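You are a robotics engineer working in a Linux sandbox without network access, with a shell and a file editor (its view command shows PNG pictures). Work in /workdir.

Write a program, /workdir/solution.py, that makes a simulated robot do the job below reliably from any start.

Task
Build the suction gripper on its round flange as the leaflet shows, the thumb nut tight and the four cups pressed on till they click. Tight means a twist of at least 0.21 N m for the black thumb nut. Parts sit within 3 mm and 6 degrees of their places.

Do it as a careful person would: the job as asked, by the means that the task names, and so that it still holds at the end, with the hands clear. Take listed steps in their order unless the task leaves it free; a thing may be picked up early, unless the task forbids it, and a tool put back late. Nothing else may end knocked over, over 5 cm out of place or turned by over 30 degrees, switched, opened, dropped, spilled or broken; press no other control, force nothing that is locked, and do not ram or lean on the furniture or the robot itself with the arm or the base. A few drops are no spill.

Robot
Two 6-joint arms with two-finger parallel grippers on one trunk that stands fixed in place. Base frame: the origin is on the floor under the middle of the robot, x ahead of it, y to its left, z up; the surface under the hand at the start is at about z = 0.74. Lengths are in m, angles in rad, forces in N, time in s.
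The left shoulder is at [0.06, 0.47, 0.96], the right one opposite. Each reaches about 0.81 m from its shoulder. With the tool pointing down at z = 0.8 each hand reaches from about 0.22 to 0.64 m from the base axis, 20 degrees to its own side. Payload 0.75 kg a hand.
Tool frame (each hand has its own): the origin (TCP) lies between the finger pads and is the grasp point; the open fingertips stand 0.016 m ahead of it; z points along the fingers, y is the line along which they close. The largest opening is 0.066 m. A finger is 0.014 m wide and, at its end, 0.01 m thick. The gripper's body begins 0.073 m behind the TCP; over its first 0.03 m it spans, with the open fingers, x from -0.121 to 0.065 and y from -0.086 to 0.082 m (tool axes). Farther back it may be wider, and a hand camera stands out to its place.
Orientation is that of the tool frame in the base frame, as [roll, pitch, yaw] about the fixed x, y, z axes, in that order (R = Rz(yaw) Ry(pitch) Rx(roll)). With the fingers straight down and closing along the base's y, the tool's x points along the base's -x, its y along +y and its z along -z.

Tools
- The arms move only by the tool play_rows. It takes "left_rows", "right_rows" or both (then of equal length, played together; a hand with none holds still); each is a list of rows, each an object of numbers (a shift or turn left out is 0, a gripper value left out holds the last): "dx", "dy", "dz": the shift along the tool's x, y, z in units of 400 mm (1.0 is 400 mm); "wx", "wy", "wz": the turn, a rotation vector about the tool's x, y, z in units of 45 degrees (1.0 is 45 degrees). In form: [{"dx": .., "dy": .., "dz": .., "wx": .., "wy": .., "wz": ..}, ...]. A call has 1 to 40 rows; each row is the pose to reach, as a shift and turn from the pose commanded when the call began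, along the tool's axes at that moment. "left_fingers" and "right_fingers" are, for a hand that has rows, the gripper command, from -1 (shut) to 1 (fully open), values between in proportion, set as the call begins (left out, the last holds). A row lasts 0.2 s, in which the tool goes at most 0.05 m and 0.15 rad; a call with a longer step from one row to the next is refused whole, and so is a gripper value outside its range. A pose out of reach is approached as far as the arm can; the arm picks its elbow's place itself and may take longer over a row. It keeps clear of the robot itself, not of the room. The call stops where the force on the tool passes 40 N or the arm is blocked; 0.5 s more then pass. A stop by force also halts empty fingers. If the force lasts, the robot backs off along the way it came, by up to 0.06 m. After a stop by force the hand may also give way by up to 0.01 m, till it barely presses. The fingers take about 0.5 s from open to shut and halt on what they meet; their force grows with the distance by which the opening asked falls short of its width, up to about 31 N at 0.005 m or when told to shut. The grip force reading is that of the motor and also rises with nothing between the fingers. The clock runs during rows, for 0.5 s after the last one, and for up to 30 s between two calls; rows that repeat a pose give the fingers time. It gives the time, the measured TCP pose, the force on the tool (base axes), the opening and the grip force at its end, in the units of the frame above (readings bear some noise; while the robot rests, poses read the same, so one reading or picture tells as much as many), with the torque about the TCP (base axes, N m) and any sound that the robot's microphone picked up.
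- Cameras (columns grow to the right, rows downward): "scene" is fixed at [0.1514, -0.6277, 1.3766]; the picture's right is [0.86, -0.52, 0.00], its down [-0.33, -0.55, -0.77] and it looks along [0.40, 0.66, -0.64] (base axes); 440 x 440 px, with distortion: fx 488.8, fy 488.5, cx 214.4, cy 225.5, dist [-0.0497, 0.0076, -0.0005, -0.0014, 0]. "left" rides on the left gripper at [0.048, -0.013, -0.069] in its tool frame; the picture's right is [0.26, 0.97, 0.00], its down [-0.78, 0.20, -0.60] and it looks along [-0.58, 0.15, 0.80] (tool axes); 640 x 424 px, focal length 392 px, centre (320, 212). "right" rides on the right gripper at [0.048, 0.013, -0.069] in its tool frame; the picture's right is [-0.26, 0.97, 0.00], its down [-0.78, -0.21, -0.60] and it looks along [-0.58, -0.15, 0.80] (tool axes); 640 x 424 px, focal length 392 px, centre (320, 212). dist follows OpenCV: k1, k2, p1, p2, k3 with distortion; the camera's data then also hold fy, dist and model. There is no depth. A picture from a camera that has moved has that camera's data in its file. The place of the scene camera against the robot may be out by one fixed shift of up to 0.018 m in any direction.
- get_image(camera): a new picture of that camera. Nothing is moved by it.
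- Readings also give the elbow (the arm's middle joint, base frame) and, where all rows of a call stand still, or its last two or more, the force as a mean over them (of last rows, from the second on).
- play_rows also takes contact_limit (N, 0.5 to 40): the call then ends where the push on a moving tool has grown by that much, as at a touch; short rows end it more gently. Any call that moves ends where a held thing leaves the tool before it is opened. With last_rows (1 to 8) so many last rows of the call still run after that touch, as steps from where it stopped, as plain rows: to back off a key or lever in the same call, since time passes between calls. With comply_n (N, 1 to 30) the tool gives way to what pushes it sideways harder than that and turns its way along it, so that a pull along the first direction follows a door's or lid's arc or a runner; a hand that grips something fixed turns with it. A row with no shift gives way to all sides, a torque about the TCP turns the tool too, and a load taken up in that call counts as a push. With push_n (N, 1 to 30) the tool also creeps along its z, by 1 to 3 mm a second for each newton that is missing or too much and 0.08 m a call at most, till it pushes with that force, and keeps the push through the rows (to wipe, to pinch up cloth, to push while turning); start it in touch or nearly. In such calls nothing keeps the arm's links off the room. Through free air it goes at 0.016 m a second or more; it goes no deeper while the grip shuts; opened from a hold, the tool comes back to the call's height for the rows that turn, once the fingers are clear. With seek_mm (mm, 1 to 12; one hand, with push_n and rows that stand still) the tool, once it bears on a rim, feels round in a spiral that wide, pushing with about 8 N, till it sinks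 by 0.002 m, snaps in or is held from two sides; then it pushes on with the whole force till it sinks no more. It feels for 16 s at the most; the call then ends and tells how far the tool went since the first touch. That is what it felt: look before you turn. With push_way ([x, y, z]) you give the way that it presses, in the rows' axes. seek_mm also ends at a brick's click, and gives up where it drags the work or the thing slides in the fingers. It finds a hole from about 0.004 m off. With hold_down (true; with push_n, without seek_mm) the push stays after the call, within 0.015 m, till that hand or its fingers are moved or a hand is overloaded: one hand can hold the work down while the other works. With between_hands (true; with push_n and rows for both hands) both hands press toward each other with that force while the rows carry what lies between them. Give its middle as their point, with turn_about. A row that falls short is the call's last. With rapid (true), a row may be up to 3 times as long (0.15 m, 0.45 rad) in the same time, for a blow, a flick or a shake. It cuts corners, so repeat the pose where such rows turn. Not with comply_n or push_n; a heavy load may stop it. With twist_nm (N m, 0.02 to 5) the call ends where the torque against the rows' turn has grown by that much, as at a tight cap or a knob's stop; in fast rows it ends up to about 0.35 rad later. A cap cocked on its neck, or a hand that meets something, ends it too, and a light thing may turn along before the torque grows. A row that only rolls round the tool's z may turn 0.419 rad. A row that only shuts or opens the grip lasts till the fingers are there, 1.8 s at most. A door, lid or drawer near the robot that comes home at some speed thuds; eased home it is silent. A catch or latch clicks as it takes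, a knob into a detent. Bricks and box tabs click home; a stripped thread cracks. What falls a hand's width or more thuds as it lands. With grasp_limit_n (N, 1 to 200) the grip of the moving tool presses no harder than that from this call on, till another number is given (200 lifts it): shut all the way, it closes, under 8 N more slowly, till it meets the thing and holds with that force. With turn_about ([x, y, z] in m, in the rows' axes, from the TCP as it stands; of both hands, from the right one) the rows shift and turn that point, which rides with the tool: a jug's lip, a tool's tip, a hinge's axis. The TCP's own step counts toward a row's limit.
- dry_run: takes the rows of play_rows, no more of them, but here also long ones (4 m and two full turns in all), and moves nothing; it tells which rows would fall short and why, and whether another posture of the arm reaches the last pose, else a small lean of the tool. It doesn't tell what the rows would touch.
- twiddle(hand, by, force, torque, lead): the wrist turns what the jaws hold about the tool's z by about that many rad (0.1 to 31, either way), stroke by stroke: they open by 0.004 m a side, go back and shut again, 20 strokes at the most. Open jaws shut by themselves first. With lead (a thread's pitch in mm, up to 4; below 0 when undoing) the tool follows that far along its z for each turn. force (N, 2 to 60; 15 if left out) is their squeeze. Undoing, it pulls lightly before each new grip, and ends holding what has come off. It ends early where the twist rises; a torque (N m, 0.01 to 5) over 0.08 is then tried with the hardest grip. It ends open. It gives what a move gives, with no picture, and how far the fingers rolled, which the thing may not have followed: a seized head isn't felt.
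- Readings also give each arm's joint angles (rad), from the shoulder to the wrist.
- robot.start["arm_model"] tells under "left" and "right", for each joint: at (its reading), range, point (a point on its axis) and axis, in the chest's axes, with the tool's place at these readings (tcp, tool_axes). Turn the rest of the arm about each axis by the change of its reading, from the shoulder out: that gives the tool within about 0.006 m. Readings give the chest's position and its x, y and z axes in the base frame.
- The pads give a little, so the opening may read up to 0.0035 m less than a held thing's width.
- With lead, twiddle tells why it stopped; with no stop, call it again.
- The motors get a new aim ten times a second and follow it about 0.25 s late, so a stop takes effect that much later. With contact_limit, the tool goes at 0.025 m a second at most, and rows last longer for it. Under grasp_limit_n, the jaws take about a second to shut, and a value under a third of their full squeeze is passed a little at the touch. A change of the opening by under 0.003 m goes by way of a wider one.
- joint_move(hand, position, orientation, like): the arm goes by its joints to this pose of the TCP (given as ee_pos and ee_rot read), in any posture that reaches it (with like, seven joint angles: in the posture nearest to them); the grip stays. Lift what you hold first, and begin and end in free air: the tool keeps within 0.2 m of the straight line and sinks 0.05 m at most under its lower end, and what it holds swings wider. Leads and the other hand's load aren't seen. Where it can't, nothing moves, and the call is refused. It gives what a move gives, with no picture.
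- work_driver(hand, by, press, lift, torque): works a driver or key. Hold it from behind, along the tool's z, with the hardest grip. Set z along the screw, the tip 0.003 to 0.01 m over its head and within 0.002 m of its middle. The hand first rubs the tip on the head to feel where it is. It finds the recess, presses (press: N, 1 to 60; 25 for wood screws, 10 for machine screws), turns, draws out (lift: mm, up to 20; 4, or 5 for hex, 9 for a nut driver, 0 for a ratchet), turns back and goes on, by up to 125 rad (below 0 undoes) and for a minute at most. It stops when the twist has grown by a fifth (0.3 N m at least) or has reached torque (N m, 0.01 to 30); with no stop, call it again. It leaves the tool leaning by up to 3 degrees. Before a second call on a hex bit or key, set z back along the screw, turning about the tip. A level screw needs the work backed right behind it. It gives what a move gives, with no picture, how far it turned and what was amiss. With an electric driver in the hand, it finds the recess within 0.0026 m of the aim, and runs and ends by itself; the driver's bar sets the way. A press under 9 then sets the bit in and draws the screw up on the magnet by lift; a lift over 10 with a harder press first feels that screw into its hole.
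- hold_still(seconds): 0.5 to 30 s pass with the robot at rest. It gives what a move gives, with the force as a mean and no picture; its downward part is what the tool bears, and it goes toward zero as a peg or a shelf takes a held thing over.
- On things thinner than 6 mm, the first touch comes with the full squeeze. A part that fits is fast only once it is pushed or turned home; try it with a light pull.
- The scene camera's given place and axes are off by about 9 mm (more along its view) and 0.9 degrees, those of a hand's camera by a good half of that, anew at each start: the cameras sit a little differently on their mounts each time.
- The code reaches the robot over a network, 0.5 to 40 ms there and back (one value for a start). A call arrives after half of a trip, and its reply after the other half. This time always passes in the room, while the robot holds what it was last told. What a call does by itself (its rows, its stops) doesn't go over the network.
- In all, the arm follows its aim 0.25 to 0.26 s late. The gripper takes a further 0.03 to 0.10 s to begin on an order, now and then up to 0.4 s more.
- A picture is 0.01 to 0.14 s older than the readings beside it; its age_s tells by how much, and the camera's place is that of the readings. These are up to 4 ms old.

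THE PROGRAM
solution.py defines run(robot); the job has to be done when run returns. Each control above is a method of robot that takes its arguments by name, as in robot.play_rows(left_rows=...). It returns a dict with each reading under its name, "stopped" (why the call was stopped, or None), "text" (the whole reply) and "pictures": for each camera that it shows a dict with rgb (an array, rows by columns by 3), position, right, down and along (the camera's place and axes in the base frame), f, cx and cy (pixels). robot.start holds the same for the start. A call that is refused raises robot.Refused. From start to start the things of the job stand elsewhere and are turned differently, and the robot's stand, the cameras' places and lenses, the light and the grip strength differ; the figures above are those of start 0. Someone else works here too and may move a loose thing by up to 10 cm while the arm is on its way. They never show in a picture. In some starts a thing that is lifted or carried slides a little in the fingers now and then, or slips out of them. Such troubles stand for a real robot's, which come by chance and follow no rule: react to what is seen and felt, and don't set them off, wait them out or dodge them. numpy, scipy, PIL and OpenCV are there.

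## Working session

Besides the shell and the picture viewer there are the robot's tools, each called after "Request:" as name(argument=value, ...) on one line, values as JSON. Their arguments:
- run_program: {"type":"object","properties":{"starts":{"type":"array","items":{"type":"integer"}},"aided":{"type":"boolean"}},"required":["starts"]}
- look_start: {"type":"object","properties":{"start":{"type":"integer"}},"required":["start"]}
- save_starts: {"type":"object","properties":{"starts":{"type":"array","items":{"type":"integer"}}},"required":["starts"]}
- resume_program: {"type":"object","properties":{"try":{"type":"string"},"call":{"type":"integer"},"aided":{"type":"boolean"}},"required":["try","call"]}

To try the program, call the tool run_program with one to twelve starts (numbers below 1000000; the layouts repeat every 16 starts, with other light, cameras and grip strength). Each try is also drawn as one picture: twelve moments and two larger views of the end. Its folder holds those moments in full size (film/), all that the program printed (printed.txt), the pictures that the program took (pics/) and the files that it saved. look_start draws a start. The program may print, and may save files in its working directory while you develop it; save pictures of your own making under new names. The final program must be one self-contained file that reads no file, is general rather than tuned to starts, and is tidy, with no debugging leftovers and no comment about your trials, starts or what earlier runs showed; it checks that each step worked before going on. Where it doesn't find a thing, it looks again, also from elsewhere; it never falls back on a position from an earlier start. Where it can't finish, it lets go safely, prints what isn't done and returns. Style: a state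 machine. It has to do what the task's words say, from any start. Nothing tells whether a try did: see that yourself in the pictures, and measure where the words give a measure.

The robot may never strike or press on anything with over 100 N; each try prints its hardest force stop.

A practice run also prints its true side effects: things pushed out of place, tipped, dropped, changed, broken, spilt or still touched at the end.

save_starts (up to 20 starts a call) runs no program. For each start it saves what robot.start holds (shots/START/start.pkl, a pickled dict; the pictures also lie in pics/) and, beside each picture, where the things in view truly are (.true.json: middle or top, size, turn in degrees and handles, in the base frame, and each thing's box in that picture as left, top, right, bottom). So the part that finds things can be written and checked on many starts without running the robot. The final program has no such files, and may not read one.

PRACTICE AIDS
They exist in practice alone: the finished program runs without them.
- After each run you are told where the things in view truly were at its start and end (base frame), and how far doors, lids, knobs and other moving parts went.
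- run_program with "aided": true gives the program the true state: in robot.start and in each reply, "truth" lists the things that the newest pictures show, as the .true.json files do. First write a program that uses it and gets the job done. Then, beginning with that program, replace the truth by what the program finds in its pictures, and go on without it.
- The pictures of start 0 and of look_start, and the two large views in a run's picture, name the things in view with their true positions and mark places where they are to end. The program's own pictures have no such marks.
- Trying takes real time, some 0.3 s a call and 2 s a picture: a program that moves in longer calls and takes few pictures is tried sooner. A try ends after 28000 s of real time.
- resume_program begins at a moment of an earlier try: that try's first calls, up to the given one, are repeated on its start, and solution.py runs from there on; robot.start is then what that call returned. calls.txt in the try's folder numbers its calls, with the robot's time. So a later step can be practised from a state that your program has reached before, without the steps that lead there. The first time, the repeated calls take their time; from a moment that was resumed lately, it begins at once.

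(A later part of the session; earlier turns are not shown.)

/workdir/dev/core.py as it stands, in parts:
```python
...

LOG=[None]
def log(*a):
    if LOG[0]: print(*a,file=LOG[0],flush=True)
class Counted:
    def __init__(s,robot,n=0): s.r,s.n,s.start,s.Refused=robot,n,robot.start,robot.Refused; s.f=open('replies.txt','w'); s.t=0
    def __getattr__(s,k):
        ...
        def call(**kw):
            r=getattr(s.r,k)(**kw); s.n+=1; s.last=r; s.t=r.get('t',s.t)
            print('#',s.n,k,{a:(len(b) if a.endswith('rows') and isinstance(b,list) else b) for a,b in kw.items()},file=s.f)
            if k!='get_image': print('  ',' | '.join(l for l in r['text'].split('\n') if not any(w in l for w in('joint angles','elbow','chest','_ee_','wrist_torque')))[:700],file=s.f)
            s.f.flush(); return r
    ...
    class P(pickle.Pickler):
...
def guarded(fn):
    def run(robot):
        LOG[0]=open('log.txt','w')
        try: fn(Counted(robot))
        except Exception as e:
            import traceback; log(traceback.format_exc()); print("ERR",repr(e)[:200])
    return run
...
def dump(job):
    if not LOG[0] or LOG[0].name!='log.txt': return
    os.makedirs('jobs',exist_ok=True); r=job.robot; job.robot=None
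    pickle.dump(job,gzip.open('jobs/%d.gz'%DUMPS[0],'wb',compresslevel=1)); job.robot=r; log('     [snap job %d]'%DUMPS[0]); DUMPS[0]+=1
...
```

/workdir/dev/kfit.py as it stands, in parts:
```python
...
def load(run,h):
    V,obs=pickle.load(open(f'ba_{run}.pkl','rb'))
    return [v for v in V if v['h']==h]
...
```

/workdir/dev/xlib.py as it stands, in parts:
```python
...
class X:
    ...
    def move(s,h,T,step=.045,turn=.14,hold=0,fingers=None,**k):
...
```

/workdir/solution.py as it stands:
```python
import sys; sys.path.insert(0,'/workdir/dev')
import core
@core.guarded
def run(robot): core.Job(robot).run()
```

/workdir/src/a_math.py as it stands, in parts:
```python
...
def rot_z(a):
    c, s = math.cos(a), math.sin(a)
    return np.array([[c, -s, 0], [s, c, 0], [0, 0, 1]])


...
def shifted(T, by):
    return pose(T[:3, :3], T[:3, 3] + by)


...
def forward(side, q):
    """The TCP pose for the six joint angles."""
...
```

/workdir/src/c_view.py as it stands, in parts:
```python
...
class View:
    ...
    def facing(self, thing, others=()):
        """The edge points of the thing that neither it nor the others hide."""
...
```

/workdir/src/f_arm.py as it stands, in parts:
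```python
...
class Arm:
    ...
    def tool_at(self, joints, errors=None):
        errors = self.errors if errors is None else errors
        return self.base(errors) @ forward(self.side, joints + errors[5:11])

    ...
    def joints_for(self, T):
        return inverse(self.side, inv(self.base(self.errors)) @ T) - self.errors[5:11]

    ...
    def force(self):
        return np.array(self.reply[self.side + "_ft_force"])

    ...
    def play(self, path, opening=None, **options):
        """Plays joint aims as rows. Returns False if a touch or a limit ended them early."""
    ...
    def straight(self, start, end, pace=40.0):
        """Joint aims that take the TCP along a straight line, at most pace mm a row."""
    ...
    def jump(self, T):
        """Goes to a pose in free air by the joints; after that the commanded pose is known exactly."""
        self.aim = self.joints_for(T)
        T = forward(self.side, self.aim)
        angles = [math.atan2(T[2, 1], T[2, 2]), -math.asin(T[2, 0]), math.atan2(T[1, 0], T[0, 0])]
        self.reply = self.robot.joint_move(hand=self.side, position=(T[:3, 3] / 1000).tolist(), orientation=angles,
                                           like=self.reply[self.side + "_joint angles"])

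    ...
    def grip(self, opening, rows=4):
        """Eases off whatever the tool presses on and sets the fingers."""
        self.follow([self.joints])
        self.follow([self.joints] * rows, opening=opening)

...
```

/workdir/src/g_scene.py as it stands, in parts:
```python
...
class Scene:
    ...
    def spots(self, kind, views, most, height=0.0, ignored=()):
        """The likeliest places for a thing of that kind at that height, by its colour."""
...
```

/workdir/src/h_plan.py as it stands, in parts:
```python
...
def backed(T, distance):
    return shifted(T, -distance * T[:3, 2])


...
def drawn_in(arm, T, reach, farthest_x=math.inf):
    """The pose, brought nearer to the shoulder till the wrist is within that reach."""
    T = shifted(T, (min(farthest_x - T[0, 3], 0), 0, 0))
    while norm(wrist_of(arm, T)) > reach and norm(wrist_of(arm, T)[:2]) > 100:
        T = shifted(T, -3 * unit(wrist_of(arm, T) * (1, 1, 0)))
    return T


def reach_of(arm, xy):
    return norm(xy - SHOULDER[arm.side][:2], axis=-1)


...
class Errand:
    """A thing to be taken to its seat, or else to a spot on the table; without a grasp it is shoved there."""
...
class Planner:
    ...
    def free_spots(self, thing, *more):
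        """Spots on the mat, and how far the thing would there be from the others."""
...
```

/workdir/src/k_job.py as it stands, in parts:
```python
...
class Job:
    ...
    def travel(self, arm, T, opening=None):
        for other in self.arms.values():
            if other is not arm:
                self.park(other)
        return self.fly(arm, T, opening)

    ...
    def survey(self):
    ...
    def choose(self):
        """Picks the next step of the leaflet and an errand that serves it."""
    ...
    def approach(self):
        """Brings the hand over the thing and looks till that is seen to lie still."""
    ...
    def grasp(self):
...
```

View /workdir/pics/a.png

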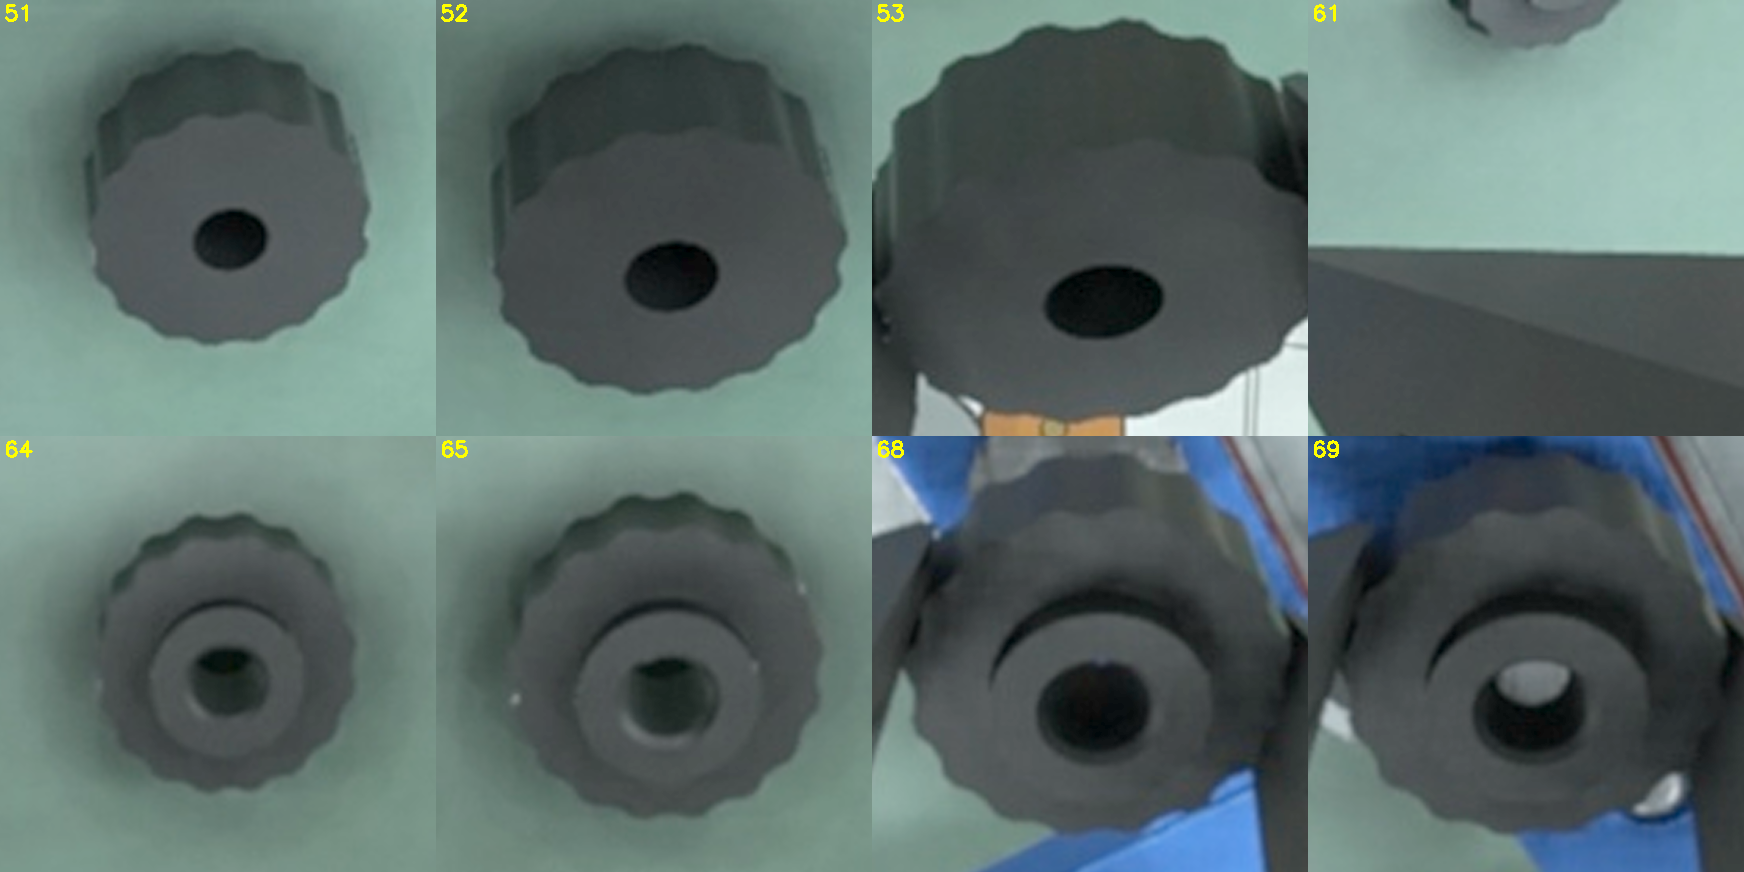

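```bash
cd /workdir
python - <<'EOF'
p='/workdir/dev/core.py'; s=open(p).read()
s=s.replace("            r=getattr(s.r,k)(**kw);","            if s.n>MOST_CALLS[0] or time.time()-s.t0>MOST_CALLS[1]: raise TimeoutError('dev guard')\n            r=getattr(s.r,k)(**kw);")
s=s.replace("s.f=open('replies.txt','w'); s.t=0","s.f=open('replies.txt','w'); s.t=0; s.t0=time.time()")
s=s.replace("LOG=[None]","import time\nMOST_CALLS=[1100,3000]\nLOG=[None]")
s=s.replace("for w in('joint angles','elbow','chest','_ee_','wrist_torque')))[:700]","for w in('joint angles','elbow','chest','_ee_','wrist_torque','joints allow','mean force','grip_force')))[:700]")
open(p,'w').write(s)
EOF
cat > dev/x2.py <<'EOF'
from core import *
import core
D=[]
def rec(a,tag):
    D.append((tag,a.side,a.aim.copy(),a.joints,a.force,a.torque,np.array(a.reply.get(a.side+'_mean force',a.force)),a.tool,a.reply['stopped'])); pickle.dump(D,open('data.pkl','wb'))
def go(a,q,tag,n=3): a.play([q]*n); rec(a,tag)
def main(robot):
    J=Job(robot); J.survey(); P=J.planner
    pin=J.scene.all('pin')[0]; spots,room=P.free_spots(pin)
    for side,reach in (('left',380),('left',500),('right',540)):
        a=J.arms[side]; c=np.where(room>35,np.abs(reach_of(a,spots)-reach)-room/20,1e9); xy=spots[c.argmin()]
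        T=a.facing(np.r_[xy,TABLE+16.2+3],deg(10) if reach>520 else 0); log('spot',side,xy,reach_of(a,xy))
        J.errand=Errand(arm=a); J.travel(a,backed(T,50),0); a.jump(backed(T,40)); rec(a,'jump')
        # free air: each joint up and down
        q0=a.aim.copy()
        for j,amp in ((1,.02),(2,.02),(0,.01),(3,.012),(4,.012),(5,.012)):
            for u in (1,-.5,-1,-2,0) if j==1 else (1,-1,0):
                q=q0.copy(); q[j]+=u*amp; go(a,q,'air%d'%j)
        a.jump(backed(T,40)); 
        for d in (20,8,0):
            q=a.joints_for(backed(T,d)); q=q+np.array([0,-2,0,0,0,0])/1000; go(a,q,'down',4)
        for k in range(22):
            q=a.aim.copy(); q[1]+=.006; go(a,q,'press')
            if a.force[2]>17: break
        q0=a.aim.copy()
        for j,amp in ((2,.012),(4,.015),(3,.015),(0,.01)):
            for u in (1,2,-1,0):
                q=q0.copy(); q[j]+=u*amp; go(a,q,'load%d'%j)
        for k in range(12):
            q=a.aim.copy(); q[1]-=.012; go(a,q,'ease')
        a.move(backed(T,80))
    J.choose()
    if J.thing is J.flange:
        J.approach(); J.grasp(); a=J.arm; rec(a,'held'); T=a.tool; q0=a.joints
        for h in (10,20,30,40,55,70,90,110,130):
            go(a,a.joints_for(drawn_in(a,shifted(T,UP*h),590)),'lift')
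        A=a.tool_at(a.aim)
        for pace in (15,30):
          for d in ((-60,-60,0),(0,0,0),(0,0,50),(0,0,0)):
            B=shifted(A,d) if d[2]==0 else drawn_in(a,shifted(A,d),580); a.play(a.straight(a.aim,a.joints_for(B),pace)+[a.joints_for(B)]); rec(a,'carry%d'%pace)
        for h in (110,90,70,55,40,30,20,10,0,-10):
            go(a,a.joints_for(drawn_in(a,shifted(T,UP*h),590)),'sink')
        a.grip(55); a.move(backed(a.tool,60))
run=guarded(main)
EOF
cp solution.py dev/wrap.py; printf "import sys; sys.path.insert(0,'/workdir/dev')\nfrom x2 import run\n" > solution.py
```

```text
(no output)
```

Request:
run_program(starts=[37,41])

```text
start 37: the program ran to its end; ended at 359 s after 251 calls; force stops 0; side effects: none; picture: runs/022_start37/film.png
truly, at the start (base frame, m): gripper flange middle [0.518, -0.06, 0.777], turned -108.0 degrees; dowel pin middle [0.256, -0.041, 0.755], turned -92.0 degrees; dowel pin middle [0.369, -0.063, 0.755], turned -111.0 degrees; red gasket middle [0.323, 0.197, 0.742], turned -13.0 degrees; blue cup frame middle [0.539, 0.142, 0.758], turned 38.0 degrees; thick washer middle [0.392, -0.414, 0.742], turned 61.0 degrees; black thumb nut middle [0.407, 0.0, 0.747], turned -123.0 degrees; orange suction cup middle [0.503, -0.307, 0.762], turned -82.0 degrees; orange suction cup middle [0.268, -0.187, 0.754], turned -127.0 degrees; orange suction cup middle [0.343, -0.21, 0.754], turned -124.0 degrees; orange suction cup middle [0.318, -0.109, 0.754], turned 148.0 degrees; wooden rest block middle [0.325, 0.1, 0.747], turned -90.0 degrees; wooden parts board middle [0.459, -0.245, 0.749], turned -90.0 degrees; red mushroom head middle [0.345, 0.46, 0.754], turned -90.0 degrees; gripper leaflet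 middle [0.77, -0.146, 0.873], turned -89.0 degrees; white fuse middle [0.47, 0.473, 0.765], turned -90.0 degrees
truly, at the end (base frame, m): gripper flange middle [0.518, -0.063, 0.777], turned -109.0 degrees; dowel pin middle [0.256, -0.041, 0.755], turned -92.0 degrees; dowel pin middle [0.369, -0.063, 0.755], turned -111.0 degrees; blue cup frame middle [0.539, 0.142, 0.758], turned 38.0 degrees; thick washer middle [0.392, -0.414, 0.742], turned 61.0 degrees; black thumb nut middle [0.407, 0.0, 0.747], turned -123.0 degrees; orange suction cup middle [0.502, -0.308, 0.762], turned -82.0 degrees; orange suction cup middle [0.268, -0.187, 0.754], turned -127.0 degrees; orange suction cup middle [0.343, -0.21, 0.754], turned -124.0 degrees; orange suction cup middle [0.318, -0.109, 0.754], turned 148.0 degrees; wooden parts board middle [0.458, -0.246, 0.749], turned -90.0 degrees; red mushroom head middle [0.345, 0.46, 0.754], turned -90.0 degrees; gripper leaflet middle [0.77, -0.146, 0.873], turned -89.0 degrees; wooden rest block middle [0.325, 0.1, 0.747], turned -90.0 degrees; orange lamp lens middle [0.31, 0.53, 0.751], turned -90.0 degrees; grey fuse cap middle [0.38, 0.53, 0.754], turned -90.0 degrees

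start 41: the program ran to its end; ended at 365 s after 252 calls; force stops 0; side effects: none; picture: runs/022_start41/film.png
truly, at the start (base frame, m): gripper flange middle [0.389, -0.047, 0.777], turned -91.0 degrees; dowel pin middle [0.526, -0.408, 0.755], turned 162.0 degrees; dowel pin middle [0.326, 0.048, 0.755], turned -141.0 degrees; red gasket middle [0.397, 0.056, 0.742], turned -160.0 degrees; blue cup frame middle [0.533, 0.03, 0.758], turned -165.0 degrees; thick washer middle [0.279, -0.183, 0.742], turned -116.0 degrees; black thumb nut middle [0.286, -0.102, 0.747], turned 81.0 degrees; orange suction cup middle [0.297, -0.011, 0.754], turned -141.0 degrees; orange suction cup middle [0.575, -0.155, 0.754], turned 12.0 degrees; orange suction cup middle [0.586, -0.245, 0.754], turned 120.0 degrees; wooden parts board middle [0.435, -0.275, 0.749], turned -90.0 degrees; wooden rest block middle [0.325, 0.1, 0.747], turned -90.0 degrees; gripper leaflet middle [0.78, -0.106, 0.873], turned -91.0 degrees
truly, at the end (base frame, m): gripper flange middle [0.389, -0.05, 0.777], turned -91.0 degrees; dowel pin middle [0.326, 0.048, 0.755], turned -141.0 degrees; red gasket middle [0.397, 0.056, 0.742], turned -160.0 degrees; blue cup frame middle [0.533, 0.03, 0.758], turned -165.0 degrees; thick washer middle [0.279, -0.183, 0.742], turned -116.0 degrees; black thumb nut middle [0.281, -0.103, 0.747], turned 79.0 degrees; orange suction cup middle [0.3, 0.001, 0.754], turned -94.0 degrees; orange suction cup middle [0.575, -0.155, 0.754], turned 12.0 degrees; orange suction cup middle [0.317, -0.316, 0.754], turned -43.0 degrees; orange suction cup middle [0.586, -0.245, 0.754], turned 120.0 degrees; wooden rest block middle [0.325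, 0.1, 0.747], turned -90.0 degrees; wooden parts board middle [0.435, -0.275, 0.749], turned -90.0 degrees; new element middle [0.395, -0.69, 0.767], turned -90.0 degrees; gripper leaflet middle [0.78, -0.106, 0.873], turned -91.0 degrees
```

```bash
cd /workdir/dev; export OMP_NUM_THREADS=1 OPENBLAS_NUM_THREADS=1; cat > k4.py <<'EOF'
from core import *
import sys
def jac(side,q):
    T=forward(side,q); return np.array([gap(T,forward(side,q+1e-5*e))/1e-5 for e in np.eye(6)]).T*np.r_[[1e-3]*3,1,1,1][:,None]
def tau(side,q,F,M): return jac(side,q).T@np.r_[F,M]
if __name__=='__main__':
  np.set_printoptions(precision=2)
  D=pickle.load(open(f'/workdir/runs/{sys.argv[1]}/data.pkl','rb'))
  for i,(tag,side,aim,q,F,M,Fm,T,stop) in enumerate(D):
    if int(sys.argv[2])<=i<int(sys.argv[3]):
        print('%-6s'%tag,'lag',' '.join('%6.1f'%x for x in (aim-q)*1000),'| tau',' '.join('%5.2f'%x for x in -tau(side,q,Fm,M)),'| F',' '.join('%5.1f'%x for x in rot_z(-q[0])@Fm),'| p %.1f %.1f'%(norm(T[:2,3]-SHOULDER[side][:2]),T[2,3]),'STOP' if stop else '')
EOF
grep spot ../runs/022_*/log.txt; python k4.py 022_start37 58 135
```

```text
../runs/022_start37/log.txt:spot left [395. 230.] 412.09828924663105
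../runs/022_start37/log.txt:spot left [385.  90.] 500.02499937503126
../runs/022_start37/log.txt:spot right [325.   0.] 539.5600059307584
../runs/022_start41/log.txt:spot left [305. 180.] 379.63798545456433
../runs/022_start41/log.txt:spot left [445. 150.] 500.62460986251966
../runs/022_start41/log.txt:spot right [ 465. -110.] 541.8717560456533
air1   lag   -3.4   -5.9   -6.0    1.6    3.1   -4.8 | tau -0.11  0.53  0.08 -0.01 -0.05 -0.00 | F  -0.9   0.2   1.1 | p 494.1 784.8 
air1   lag   -2.3  -37.1   -3.9    0.4   -3.9   -2.9 | tau -0.19 -0.20  0.25 -0.03  0.28  0.01 | F   1.3   0.4  -0.9 | p 493.3 784.8 
air1   lag   -1.8  -45.6   -5.1    0.4   -2.1   -2.4 | tau -0.11 -0.80 -0.20 -0.06  0.19 -0.01 | F   0.7   0.2  -1.9 | p 493.5 785.2 
air1   lag   -1.9  -45.9   -4.2    0.3   -1.8   -1.4 | tau -0.10 -0.63  0.33 -0.04  0.43 -0.03 | F   2.6   0.2  -1.9 | p 497.2 795.2 
air1   lag   -1.2   -6.3   -4.5    0.3   -1.0   -0.7 | tau -0.09  0.40  0.07 -0.03 -0.16 -0.01 | F  -0.3   0.2   1.1 | p 497.2 794.9 
air2   lag   -0.9   -7.3    0.0    0.4    1.5   -0.5 | tau -0.05  0.59  0.44 -0.02  0.06  0.02 | F   0.6   0.1   1.1 | p 492.0 790.5 
air2   lag   -1.1   -8.2  -12.2   -3.4    0.6    3.2 | tau -0.11 -0.36 -1.43 -0.02 -0.93 -0.01 | F  -4.7   0.3   0.8 | p 501.6 797.1 
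air2   lag   -1.2   -9.1    0.1   -2.1    2.2    2.5 | tau -0.11  0.54  0.48  0.02  0.20  0.03 | F   0.6   0.2   0.7 | p 499.0 794.7 
air0   lag    5.4  -10.4    1.9   -3.3   -0.3    2.7 | tau  0.19  0.58  0.45  0.10  0.14  0.01 | F   0.5  -0.4   0.9 | p 498.9 794.5 
air0   lag   -4.9   -9.3   -6.8   -0.8    4.3   -1.0 | tau -0.13  0.51  0.42 -0.05  0.08  0.00 | F   0.7   0.2   0.9 | p 497.0 792.8 
air0   lag    1.8   -9.1   -6.9    0.4    1.1   -2.8 | tau  0.14  0.18 -0.39  0.03 -0.31 -0.02 | F  -2.0  -0.2   0.8 | p 496.3 792.9 
air3   lag    1.2   -9.4   -6.2    5.3    0.7   -1.8 | tau  0.01 -0.07 -0.51  0.07 -0.31  0.04 | F  -1.9  -0.1   0.4 | p 496.4 792.9 
air3   lag    0.9  -10.1   -6.3   -1.1    1.6   -2.3 | tau -0.10  0.39  0.16 -0.06  0.01 -0.01 | F  -0.2   0.2   0.8 | p 496.5 792.6 
air3   lag    0.9   -9.7   -7.6    2.7    2.5   -2.0 | tau -0.13  0.06 -0.34 -0.03 -0.25 -0.00 | F  -1.5   0.3   0.5 | p 496.2 792.4 
air4   lag    1.4  -10.9   -6.5   -2.0   10.5   -0.9 | tau -0.14  0.57  0.66  0.02  0.30  0.03 | F   1.3   0.2   0.6 | p 495.6 792.1 
air4   lag    1.0  -10.7   -7.3    0.4   -1.8   -1.8 | tau  0.06  0.25 -0.08 -0.07 -0.22 -0.04 | F  -0.6  -0.0   0.9 | p 497.7 792.0 
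air4   lag    0.7  -11.5   -6.2    2.8    7.8   -3.4 | tau  0.07  0.34  0.15 -0.01  0.03 -0.01 | F  -0.2  -0.1   0.6 | p 497.5 791.9 
air5   lag    0.6  -12.7   -4.9   -0.8    0.7    6.6 | tau -0.00  0.14 -0.32  0.04 -0.23  0.02 | F  -1.6  -0.0   0.6 | p 496.3 791.6 
air5   lag    0.5  -12.5   -5.7   -0.9    1.5   -3.4 | tau  0.08  0.18 -0.11  0.02 -0.23 -0.03 | F  -0.5  -0.1   0.8 | p 496.3 791.5 
air5   lag    0.9  -13.3   -4.4   -2.1    0.0    4.6 | tau -0.00  0.25 -0.10  0.03 -0.21  0.03 | F  -0.8  -0.1   0.9 | p 496.3 791.4 
down   lag    1.0   -5.5   -1.6   -1.5   -3.7    1.6 | tau  0.13  0.86  0.73  0.06  0.16  0.00 | F   1.2  -0.3   1.4 | p 498.1 777.1 
down   lag    0.8   -7.0    0.6   -1.1   -4.4    0.7 | tau  0.09  0.69  0.61  0.06  0.13  0.01 | F   1.2  -0.2   1.1 | p 498.4 764.9 
down   lag    0.3   -5.7   -2.9    0.4   -0.2   -1.1 | tau  0.10  0.69  0.51  0.03  0.06 -0.02 | F   0.8  -0.2   1.2 | p 498.2 756.7 
press  lag    0.3    0.1   -2.9    0.5   -0.0   -1.1 | tau  0.29  3.60  1.40  0.09 -0.16 -0.03 | F  -1.6  -0.5   7.5 | p 498.2 756.6 
press  lag    0.2    5.7   -2.5    0.5   -0.0   -1.3 | tau  0.10  5.13  2.41  0.08 -0.10 -0.01 | F  -0.3  -0.2  10.5 | p 498.2 756.4 
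press  lag   -0.6   11.7   -2.5    3.0   -0.0   -3.6 | tau -0.16  5.20  1.37 -0.02 -0.77  0.03 | F  -4.6   0.3  12.0 | p 498.2 756.4 
press  lag    0.0   17.3   -2.1    0.5   -0.0   -1.4 | tau  0.38  6.95  2.37  0.21 -0.69  0.02 | F  -4.0  -0.8  15.3 | p 498.3 756.3 
press  lag    0.0   22.2    0.2    0.4   -3.2   -1.3 | tau  0.12  8.03  2.37  0.05 -1.06 -0.02 | F  -6.0  -0.2  18.2 | p 498.3 756.4 
load2  lag    0.0   22.2   12.2    0.4   -3.2   -1.3 | tau  0.36 10.60  5.74  0.21  0.43 -0.01 | F   1.9  -0.7  20.3 | p 498.3 756.4 
load2  lag    0.1   27.6   12.9    0.6   11.6   -1.7 | tau  0.30 11.85  7.94  0.20  1.59 -0.02 | F   7.6  -0.6  20.6 | p 498.1 756.3 
load2  lag    0.1   17.0   -1.1    0.3  -16.7   -2.9 | tau  0.04  6.97  0.32  0.04 -2.22 -0.00 | F -11.6   0.0  18.4 | p 498.5 756.4 
load2  lag    0.4   19.5    5.7   -0.9  -10.0   -0.1 | tau  0.25 10.22  4.28  0.19 -0.54  0.04 | F  -2.7  -0.6  21.5 | p 498.4 756.4 
load4  lag    0.3   19.3    6.1    0.3    3.7   -1.9 | tau  0.54  8.25  4.19  0.27  0.26  0.02 | F   0.0  -1.1  15.9 | p 498.3 756.4 
load4  lag    0.3   19.5    6.1    0.3   18.5   -1.9 | tau  0.14  8.56  5.53  0.11  1.14 -0.00 | F   4.4  -0.3  14.8 | p 498.3 756.5 
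load4  lag   -0.0   21.0    2.2    0.4  -20.0   -1.3 | tau  0.00 10.69  2.82  0.04 -1.83 -0.04 | F  -8.7   0.1  25.1 | p 498.4 756.3 
load4  lag    0.1   22.5   -0.5    0.4   -1.8   -1.2 | tau  0.39  8.82  2.73  0.12 -1.04 -0.00 | F  -6.2  -0.7  19.8 | p 498.4 756.4 
load3  lag    1.7   22.3   -0.4   10.5   -1.8   -1.8 | tau  1.02  9.88  3.98  0.52 -0.65  0.05 | F  -3.2  -2.1  21.1 | p 498.4 756.3 
load3  lag    6.2   22.5   -0.6   12.0   -1.7    1.7 | tau  1.60  9.28  3.13  0.69 -0.97  0.03 | F  -5.4  -3.2  20.6 | p 498.4 756.3 
load3  lag   -2.5   21.6    1.2   -7.2   -3.7   -3.2 | tau -0.51  9.53  3.89 -0.25 -0.57 -0.07 | F  -2.9   1.2  20.2 | p 498.5 756.3 
load3  lag   -1.2   22.4   -0.3    4.1   -1.9    0.3 | tau  0.36  7.96  2.44  0.14 -0.96 -0.00 | F  -5.7  -0.7  17.9 | p 498.4 756.3 
load0  lag    7.7   22.4   -0.4    6.6   -1.9   -2.3 | tau  1.23  8.30  2.66  0.40 -0.99 -0.04 | F  -5.3  -2.3  18.6 | p 498.4 756.3 
load0  lag   16.3   21.3    1.9   10.3   -5.0   -5.9 | tau  2.60  8.01  2.44  0.81 -0.97 -0.08 | F  -5.9  -5.0  18.0 | p 498.4 756.3 
load0  lag   -8.5   22.3   -0.0   -3.3   -2.1    2.3 | tau -1.30 10.07  3.88 -0.32 -0.67  0.11 | F  -4.2   2.4  21.6 | p 498.4 756.4 
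load0  lag    1.3   22.2    0.3   -3.3   -2.3    2.2 | tau -0.08  8.50  2.45 -0.01 -1.15 -0.03 | F  -6.6   0.3  19.4 | p 498.5 756.4 
ease   lag    1.5    9.2    2.3   -3.4   -5.3    2.4 | tau -0.02  7.44  2.83  0.02 -0.59  0.00 | F  -3.1   0.1  16.1 | p 498.4 756.4 
ease   lag    1.3   -2.4    1.8   -3.3   -5.2    2.2 | tau  0.15  5.06  1.80  0.02 -0.40 -0.02 | F  -2.8  -0.2  10.9 | p 498.4 756.5 
ease   lag    0.1  -13.6    0.6    0.4   -3.8   -1.2 | tau  0.10  5.05  2.68  0.08  0.12  0.04 | F   0.8  -0.3   9.9 | p 498.4 756.6 
ease   lag    0.1  -23.2   -4.0    0.5    2.4   -1.3 | tau  0.15  3.04  2.50  0.08  0.71  0.03 | F   3.7  -0.4   4.7 | p 498.4 756.6 
ease   lag    0.0  -34.7   -4.5    0.5    2.4   -1.5 | tau  0.22  0.48  1.08  0.12  0.62  0.03 | F   3.1  -0.5  -0.3 | p 498.3 756.7 
ease   lag    0.0  -45.2   -4.0    1.7    0.3   -3.2 | tau -0.09 -0.58  0.73 -0.07  0.69  0.00 | F   3.9   0.1  -2.6 | p 498.4 757.6 
ease   lag   -0.2  -46.4   -6.9    1.7    3.5   -2.4 | tau -0.07 -0.55  0.38  0.01  0.53  0.02 | F   2.2   0.1  -2.2 | p 500.1 762.3 
ease   lag   -0.8  -45.0   -6.0    2.8    1.2   -3.6 | tau  0.00 -0.58  0.43  0.03  0.47  0.01 | F   2.8  -0.1  -2.1 | p 502.6 769.2 
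ease   lag   -0.0  -45.0   -5.7    1.4    1.9   -2.1 | tau  0.15 -0.33  0.87  0.09  0.68  0.00 | F   4.1  -0.3  -1.9 | p 505.1 775.4 
ease   lag   -1.1  -47.3   -4.6    1.4    0.1   -3.1 | tau -0.03 -0.59  0.54  0.03  0.63  0.01 | F   3.1   0.0  -2.3 | p 506.9 780.5 
ease   lag   -0.6  -44.5   -7.1    1.3    3.7   -2.6 | tau  0.12 -0.48  0.73  0.05  0.64 -0.02 | F   3.8  -0.2  -2.0 | p 509.3 787.4 
ease   lag   -0.8  -47.7   -4.8    1.2    0.6   -2.7 | tau  0.01 -0.51  0.51  0.03  0.58  0.04 | F   2.8  -0.1  -2.0 | p 511.0 792.5 
jump   lag    3.6   -4.4   -2.5   -1.1   -1.5    3.2 | tau  0.22  0.90  0.69  0.01  0.14 -0.02 | F   0.9  -0.4   1.6 | p 530.7 795.5 
air1   lag    1.9   -4.8   -4.2   -0.5    1.7    1.2 | tau  0.16  0.71  0.57  0.03  0.14 -0.01 | F   0.8  -0.3   1.2 | p 527.2 784.3 
air1   lag    1.0  -35.5   -3.4   -1.0   -5.5   -2.3 | tau -0.10 -0.44 -0.30 -0.04 -0.00 -0.01 | F  -0.4   0.2  -0.9 | p 526.0 784.0 
air1   lag    1.1  -43.8   -5.8   -1.1   -0.7   -2.2 | tau  0.17 -0.33  0.70  0.04  0.57  0.02 | F   3.4  -0.3  -1.6 | p 526.3 784.3 
air1   lag    1.2  -47.6   -2.0   -1.2   -5.8   -2.0 | tau  0.20 -0.81  0.31  0.08  0.48 -0.00 | F   2.8  -0.4  -2.4 | p 529.5 793.8 
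air1   lag    0.9   -6.2   -7.8   -1.2    3.6   -2.3 | tau -0.26  0.44  0.40 -0.07  0.07 -0.01 | F   0.8   0.5   0.8 | p 529.6 793.2 
air2   lag    1.4   -6.7   -0.7   -2.1    2.0    3.8 | tau  0.01  0.75  0.64 -0.07  0.26 -0.05 | F   0.7   0.1   1.0 | p 524.5 789.2 
air2   lag    1.2   -7.8  -10.5    0.7   -3.0   -0.3 | tau  0.24 -0.26 -1.34  0.03 -0.81 -0.02 | F  -4.8  -0.4   0.8 | p 534.1 797.1 
air2   lag    1.1   -7.7    1.2   -0.5   -1.9    0.4 | tau  0.12  0.75  0.70  0.01  0.27 -0.00 | F   1.1  -0.2   1.0 | p 531.4 794.8 
air0   lag    2.3   -8.8    0.5    1.0   -2.1   -0.4 | tau  0.05  0.73  0.68  0.01  0.22 -0.01 | F   1.1  -0.1   1.1 | p 530.9 794.0 
air0   lag   -3.8   -7.5   -2.1    1.2    0.3   -2.6 | tau -0.10  0.56  0.30 -0.02  0.05  0.00 | F  -0.0   0.2   1.0 | p 530.7 794.0 
air0   lag    3.0   -9.0   -1.5   -0.2   -2.9    0.1 | tau  0.06  0.11 -0.41  0.06 -0.29  0.02 | F  -1.9  -0.2   0.7 | p 530.0 793.3 
air3   lag    1.9   -9.0   -3.1    2.1   -1.3    1.4 | tau  0.09  0.66  0.62  0.04  0.15 -0.02 | F   1.2  -0.1   1.1 | p 529.8 792.9 
air3   lag    1.7   -9.5   -2.7   -4.9   -3.1   -2.0 | tau  0.18  0.22 -0.47  0.02 -0.34 -0.02 | F  -2.4  -0.3   1.0 | p 529.5 792.7 
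air3   lag    1.3  -10.0   -2.1    5.7   -3.2   -0.4 | tau  0.06  0.42  0.14  0.04 -0.11  0.02 | F  -0.1  -0.1   1.1 | p 529.6 792.6 
air4   lag    1.2  -10.2   -3.3   -1.6   -2.9    1.2 | tau -0.14  0.34 -0.01 -0.06 -0.05 -0.00 | F  -0.9   0.3   0.7 | p 526.8 791.8 
air4   lag    0.4   -9.9   -4.0    1.8   -4.4   -4.7 | tau -0.11  0.16 -0.42 -0.01 -0.39  0.01 | F  -1.8   0.2   1.0 | p 531.0 792.4 
air4   lag    0.5  -10.0   -4.4    1.8    6.1   -4.7 | tau -0.17  0.34  0.03  0.02 -0.05  0.05 | F  -0.7   0.2   0.7 | p 530.6 792.2 
air5   lag    0.4  -10.2   -4.5    0.4    3.3    1.3 | tau -0.04  0.32 -0.01 -0.06 -0.06 -0.06 | F  -0.8   0.2   0.7 | p 530.0 792.0 
air5   lag    0.7  -10.3   -5.0   -4.1   -0.1    2.3 | tau  0.09  0.14 -0.55  0.07 -0.49  0.02 | F  -2.2  -0.2   1.1 | p 529.1 791.7 
air5   lag    0.8  -10.3   -5.3   -3.6    0.2   11.0 | tau -0.11  0.12 -0.18  0.03 -0.18  0.05 | F  -0.9   0.1   0.6 | p 529.1 791.6 
```

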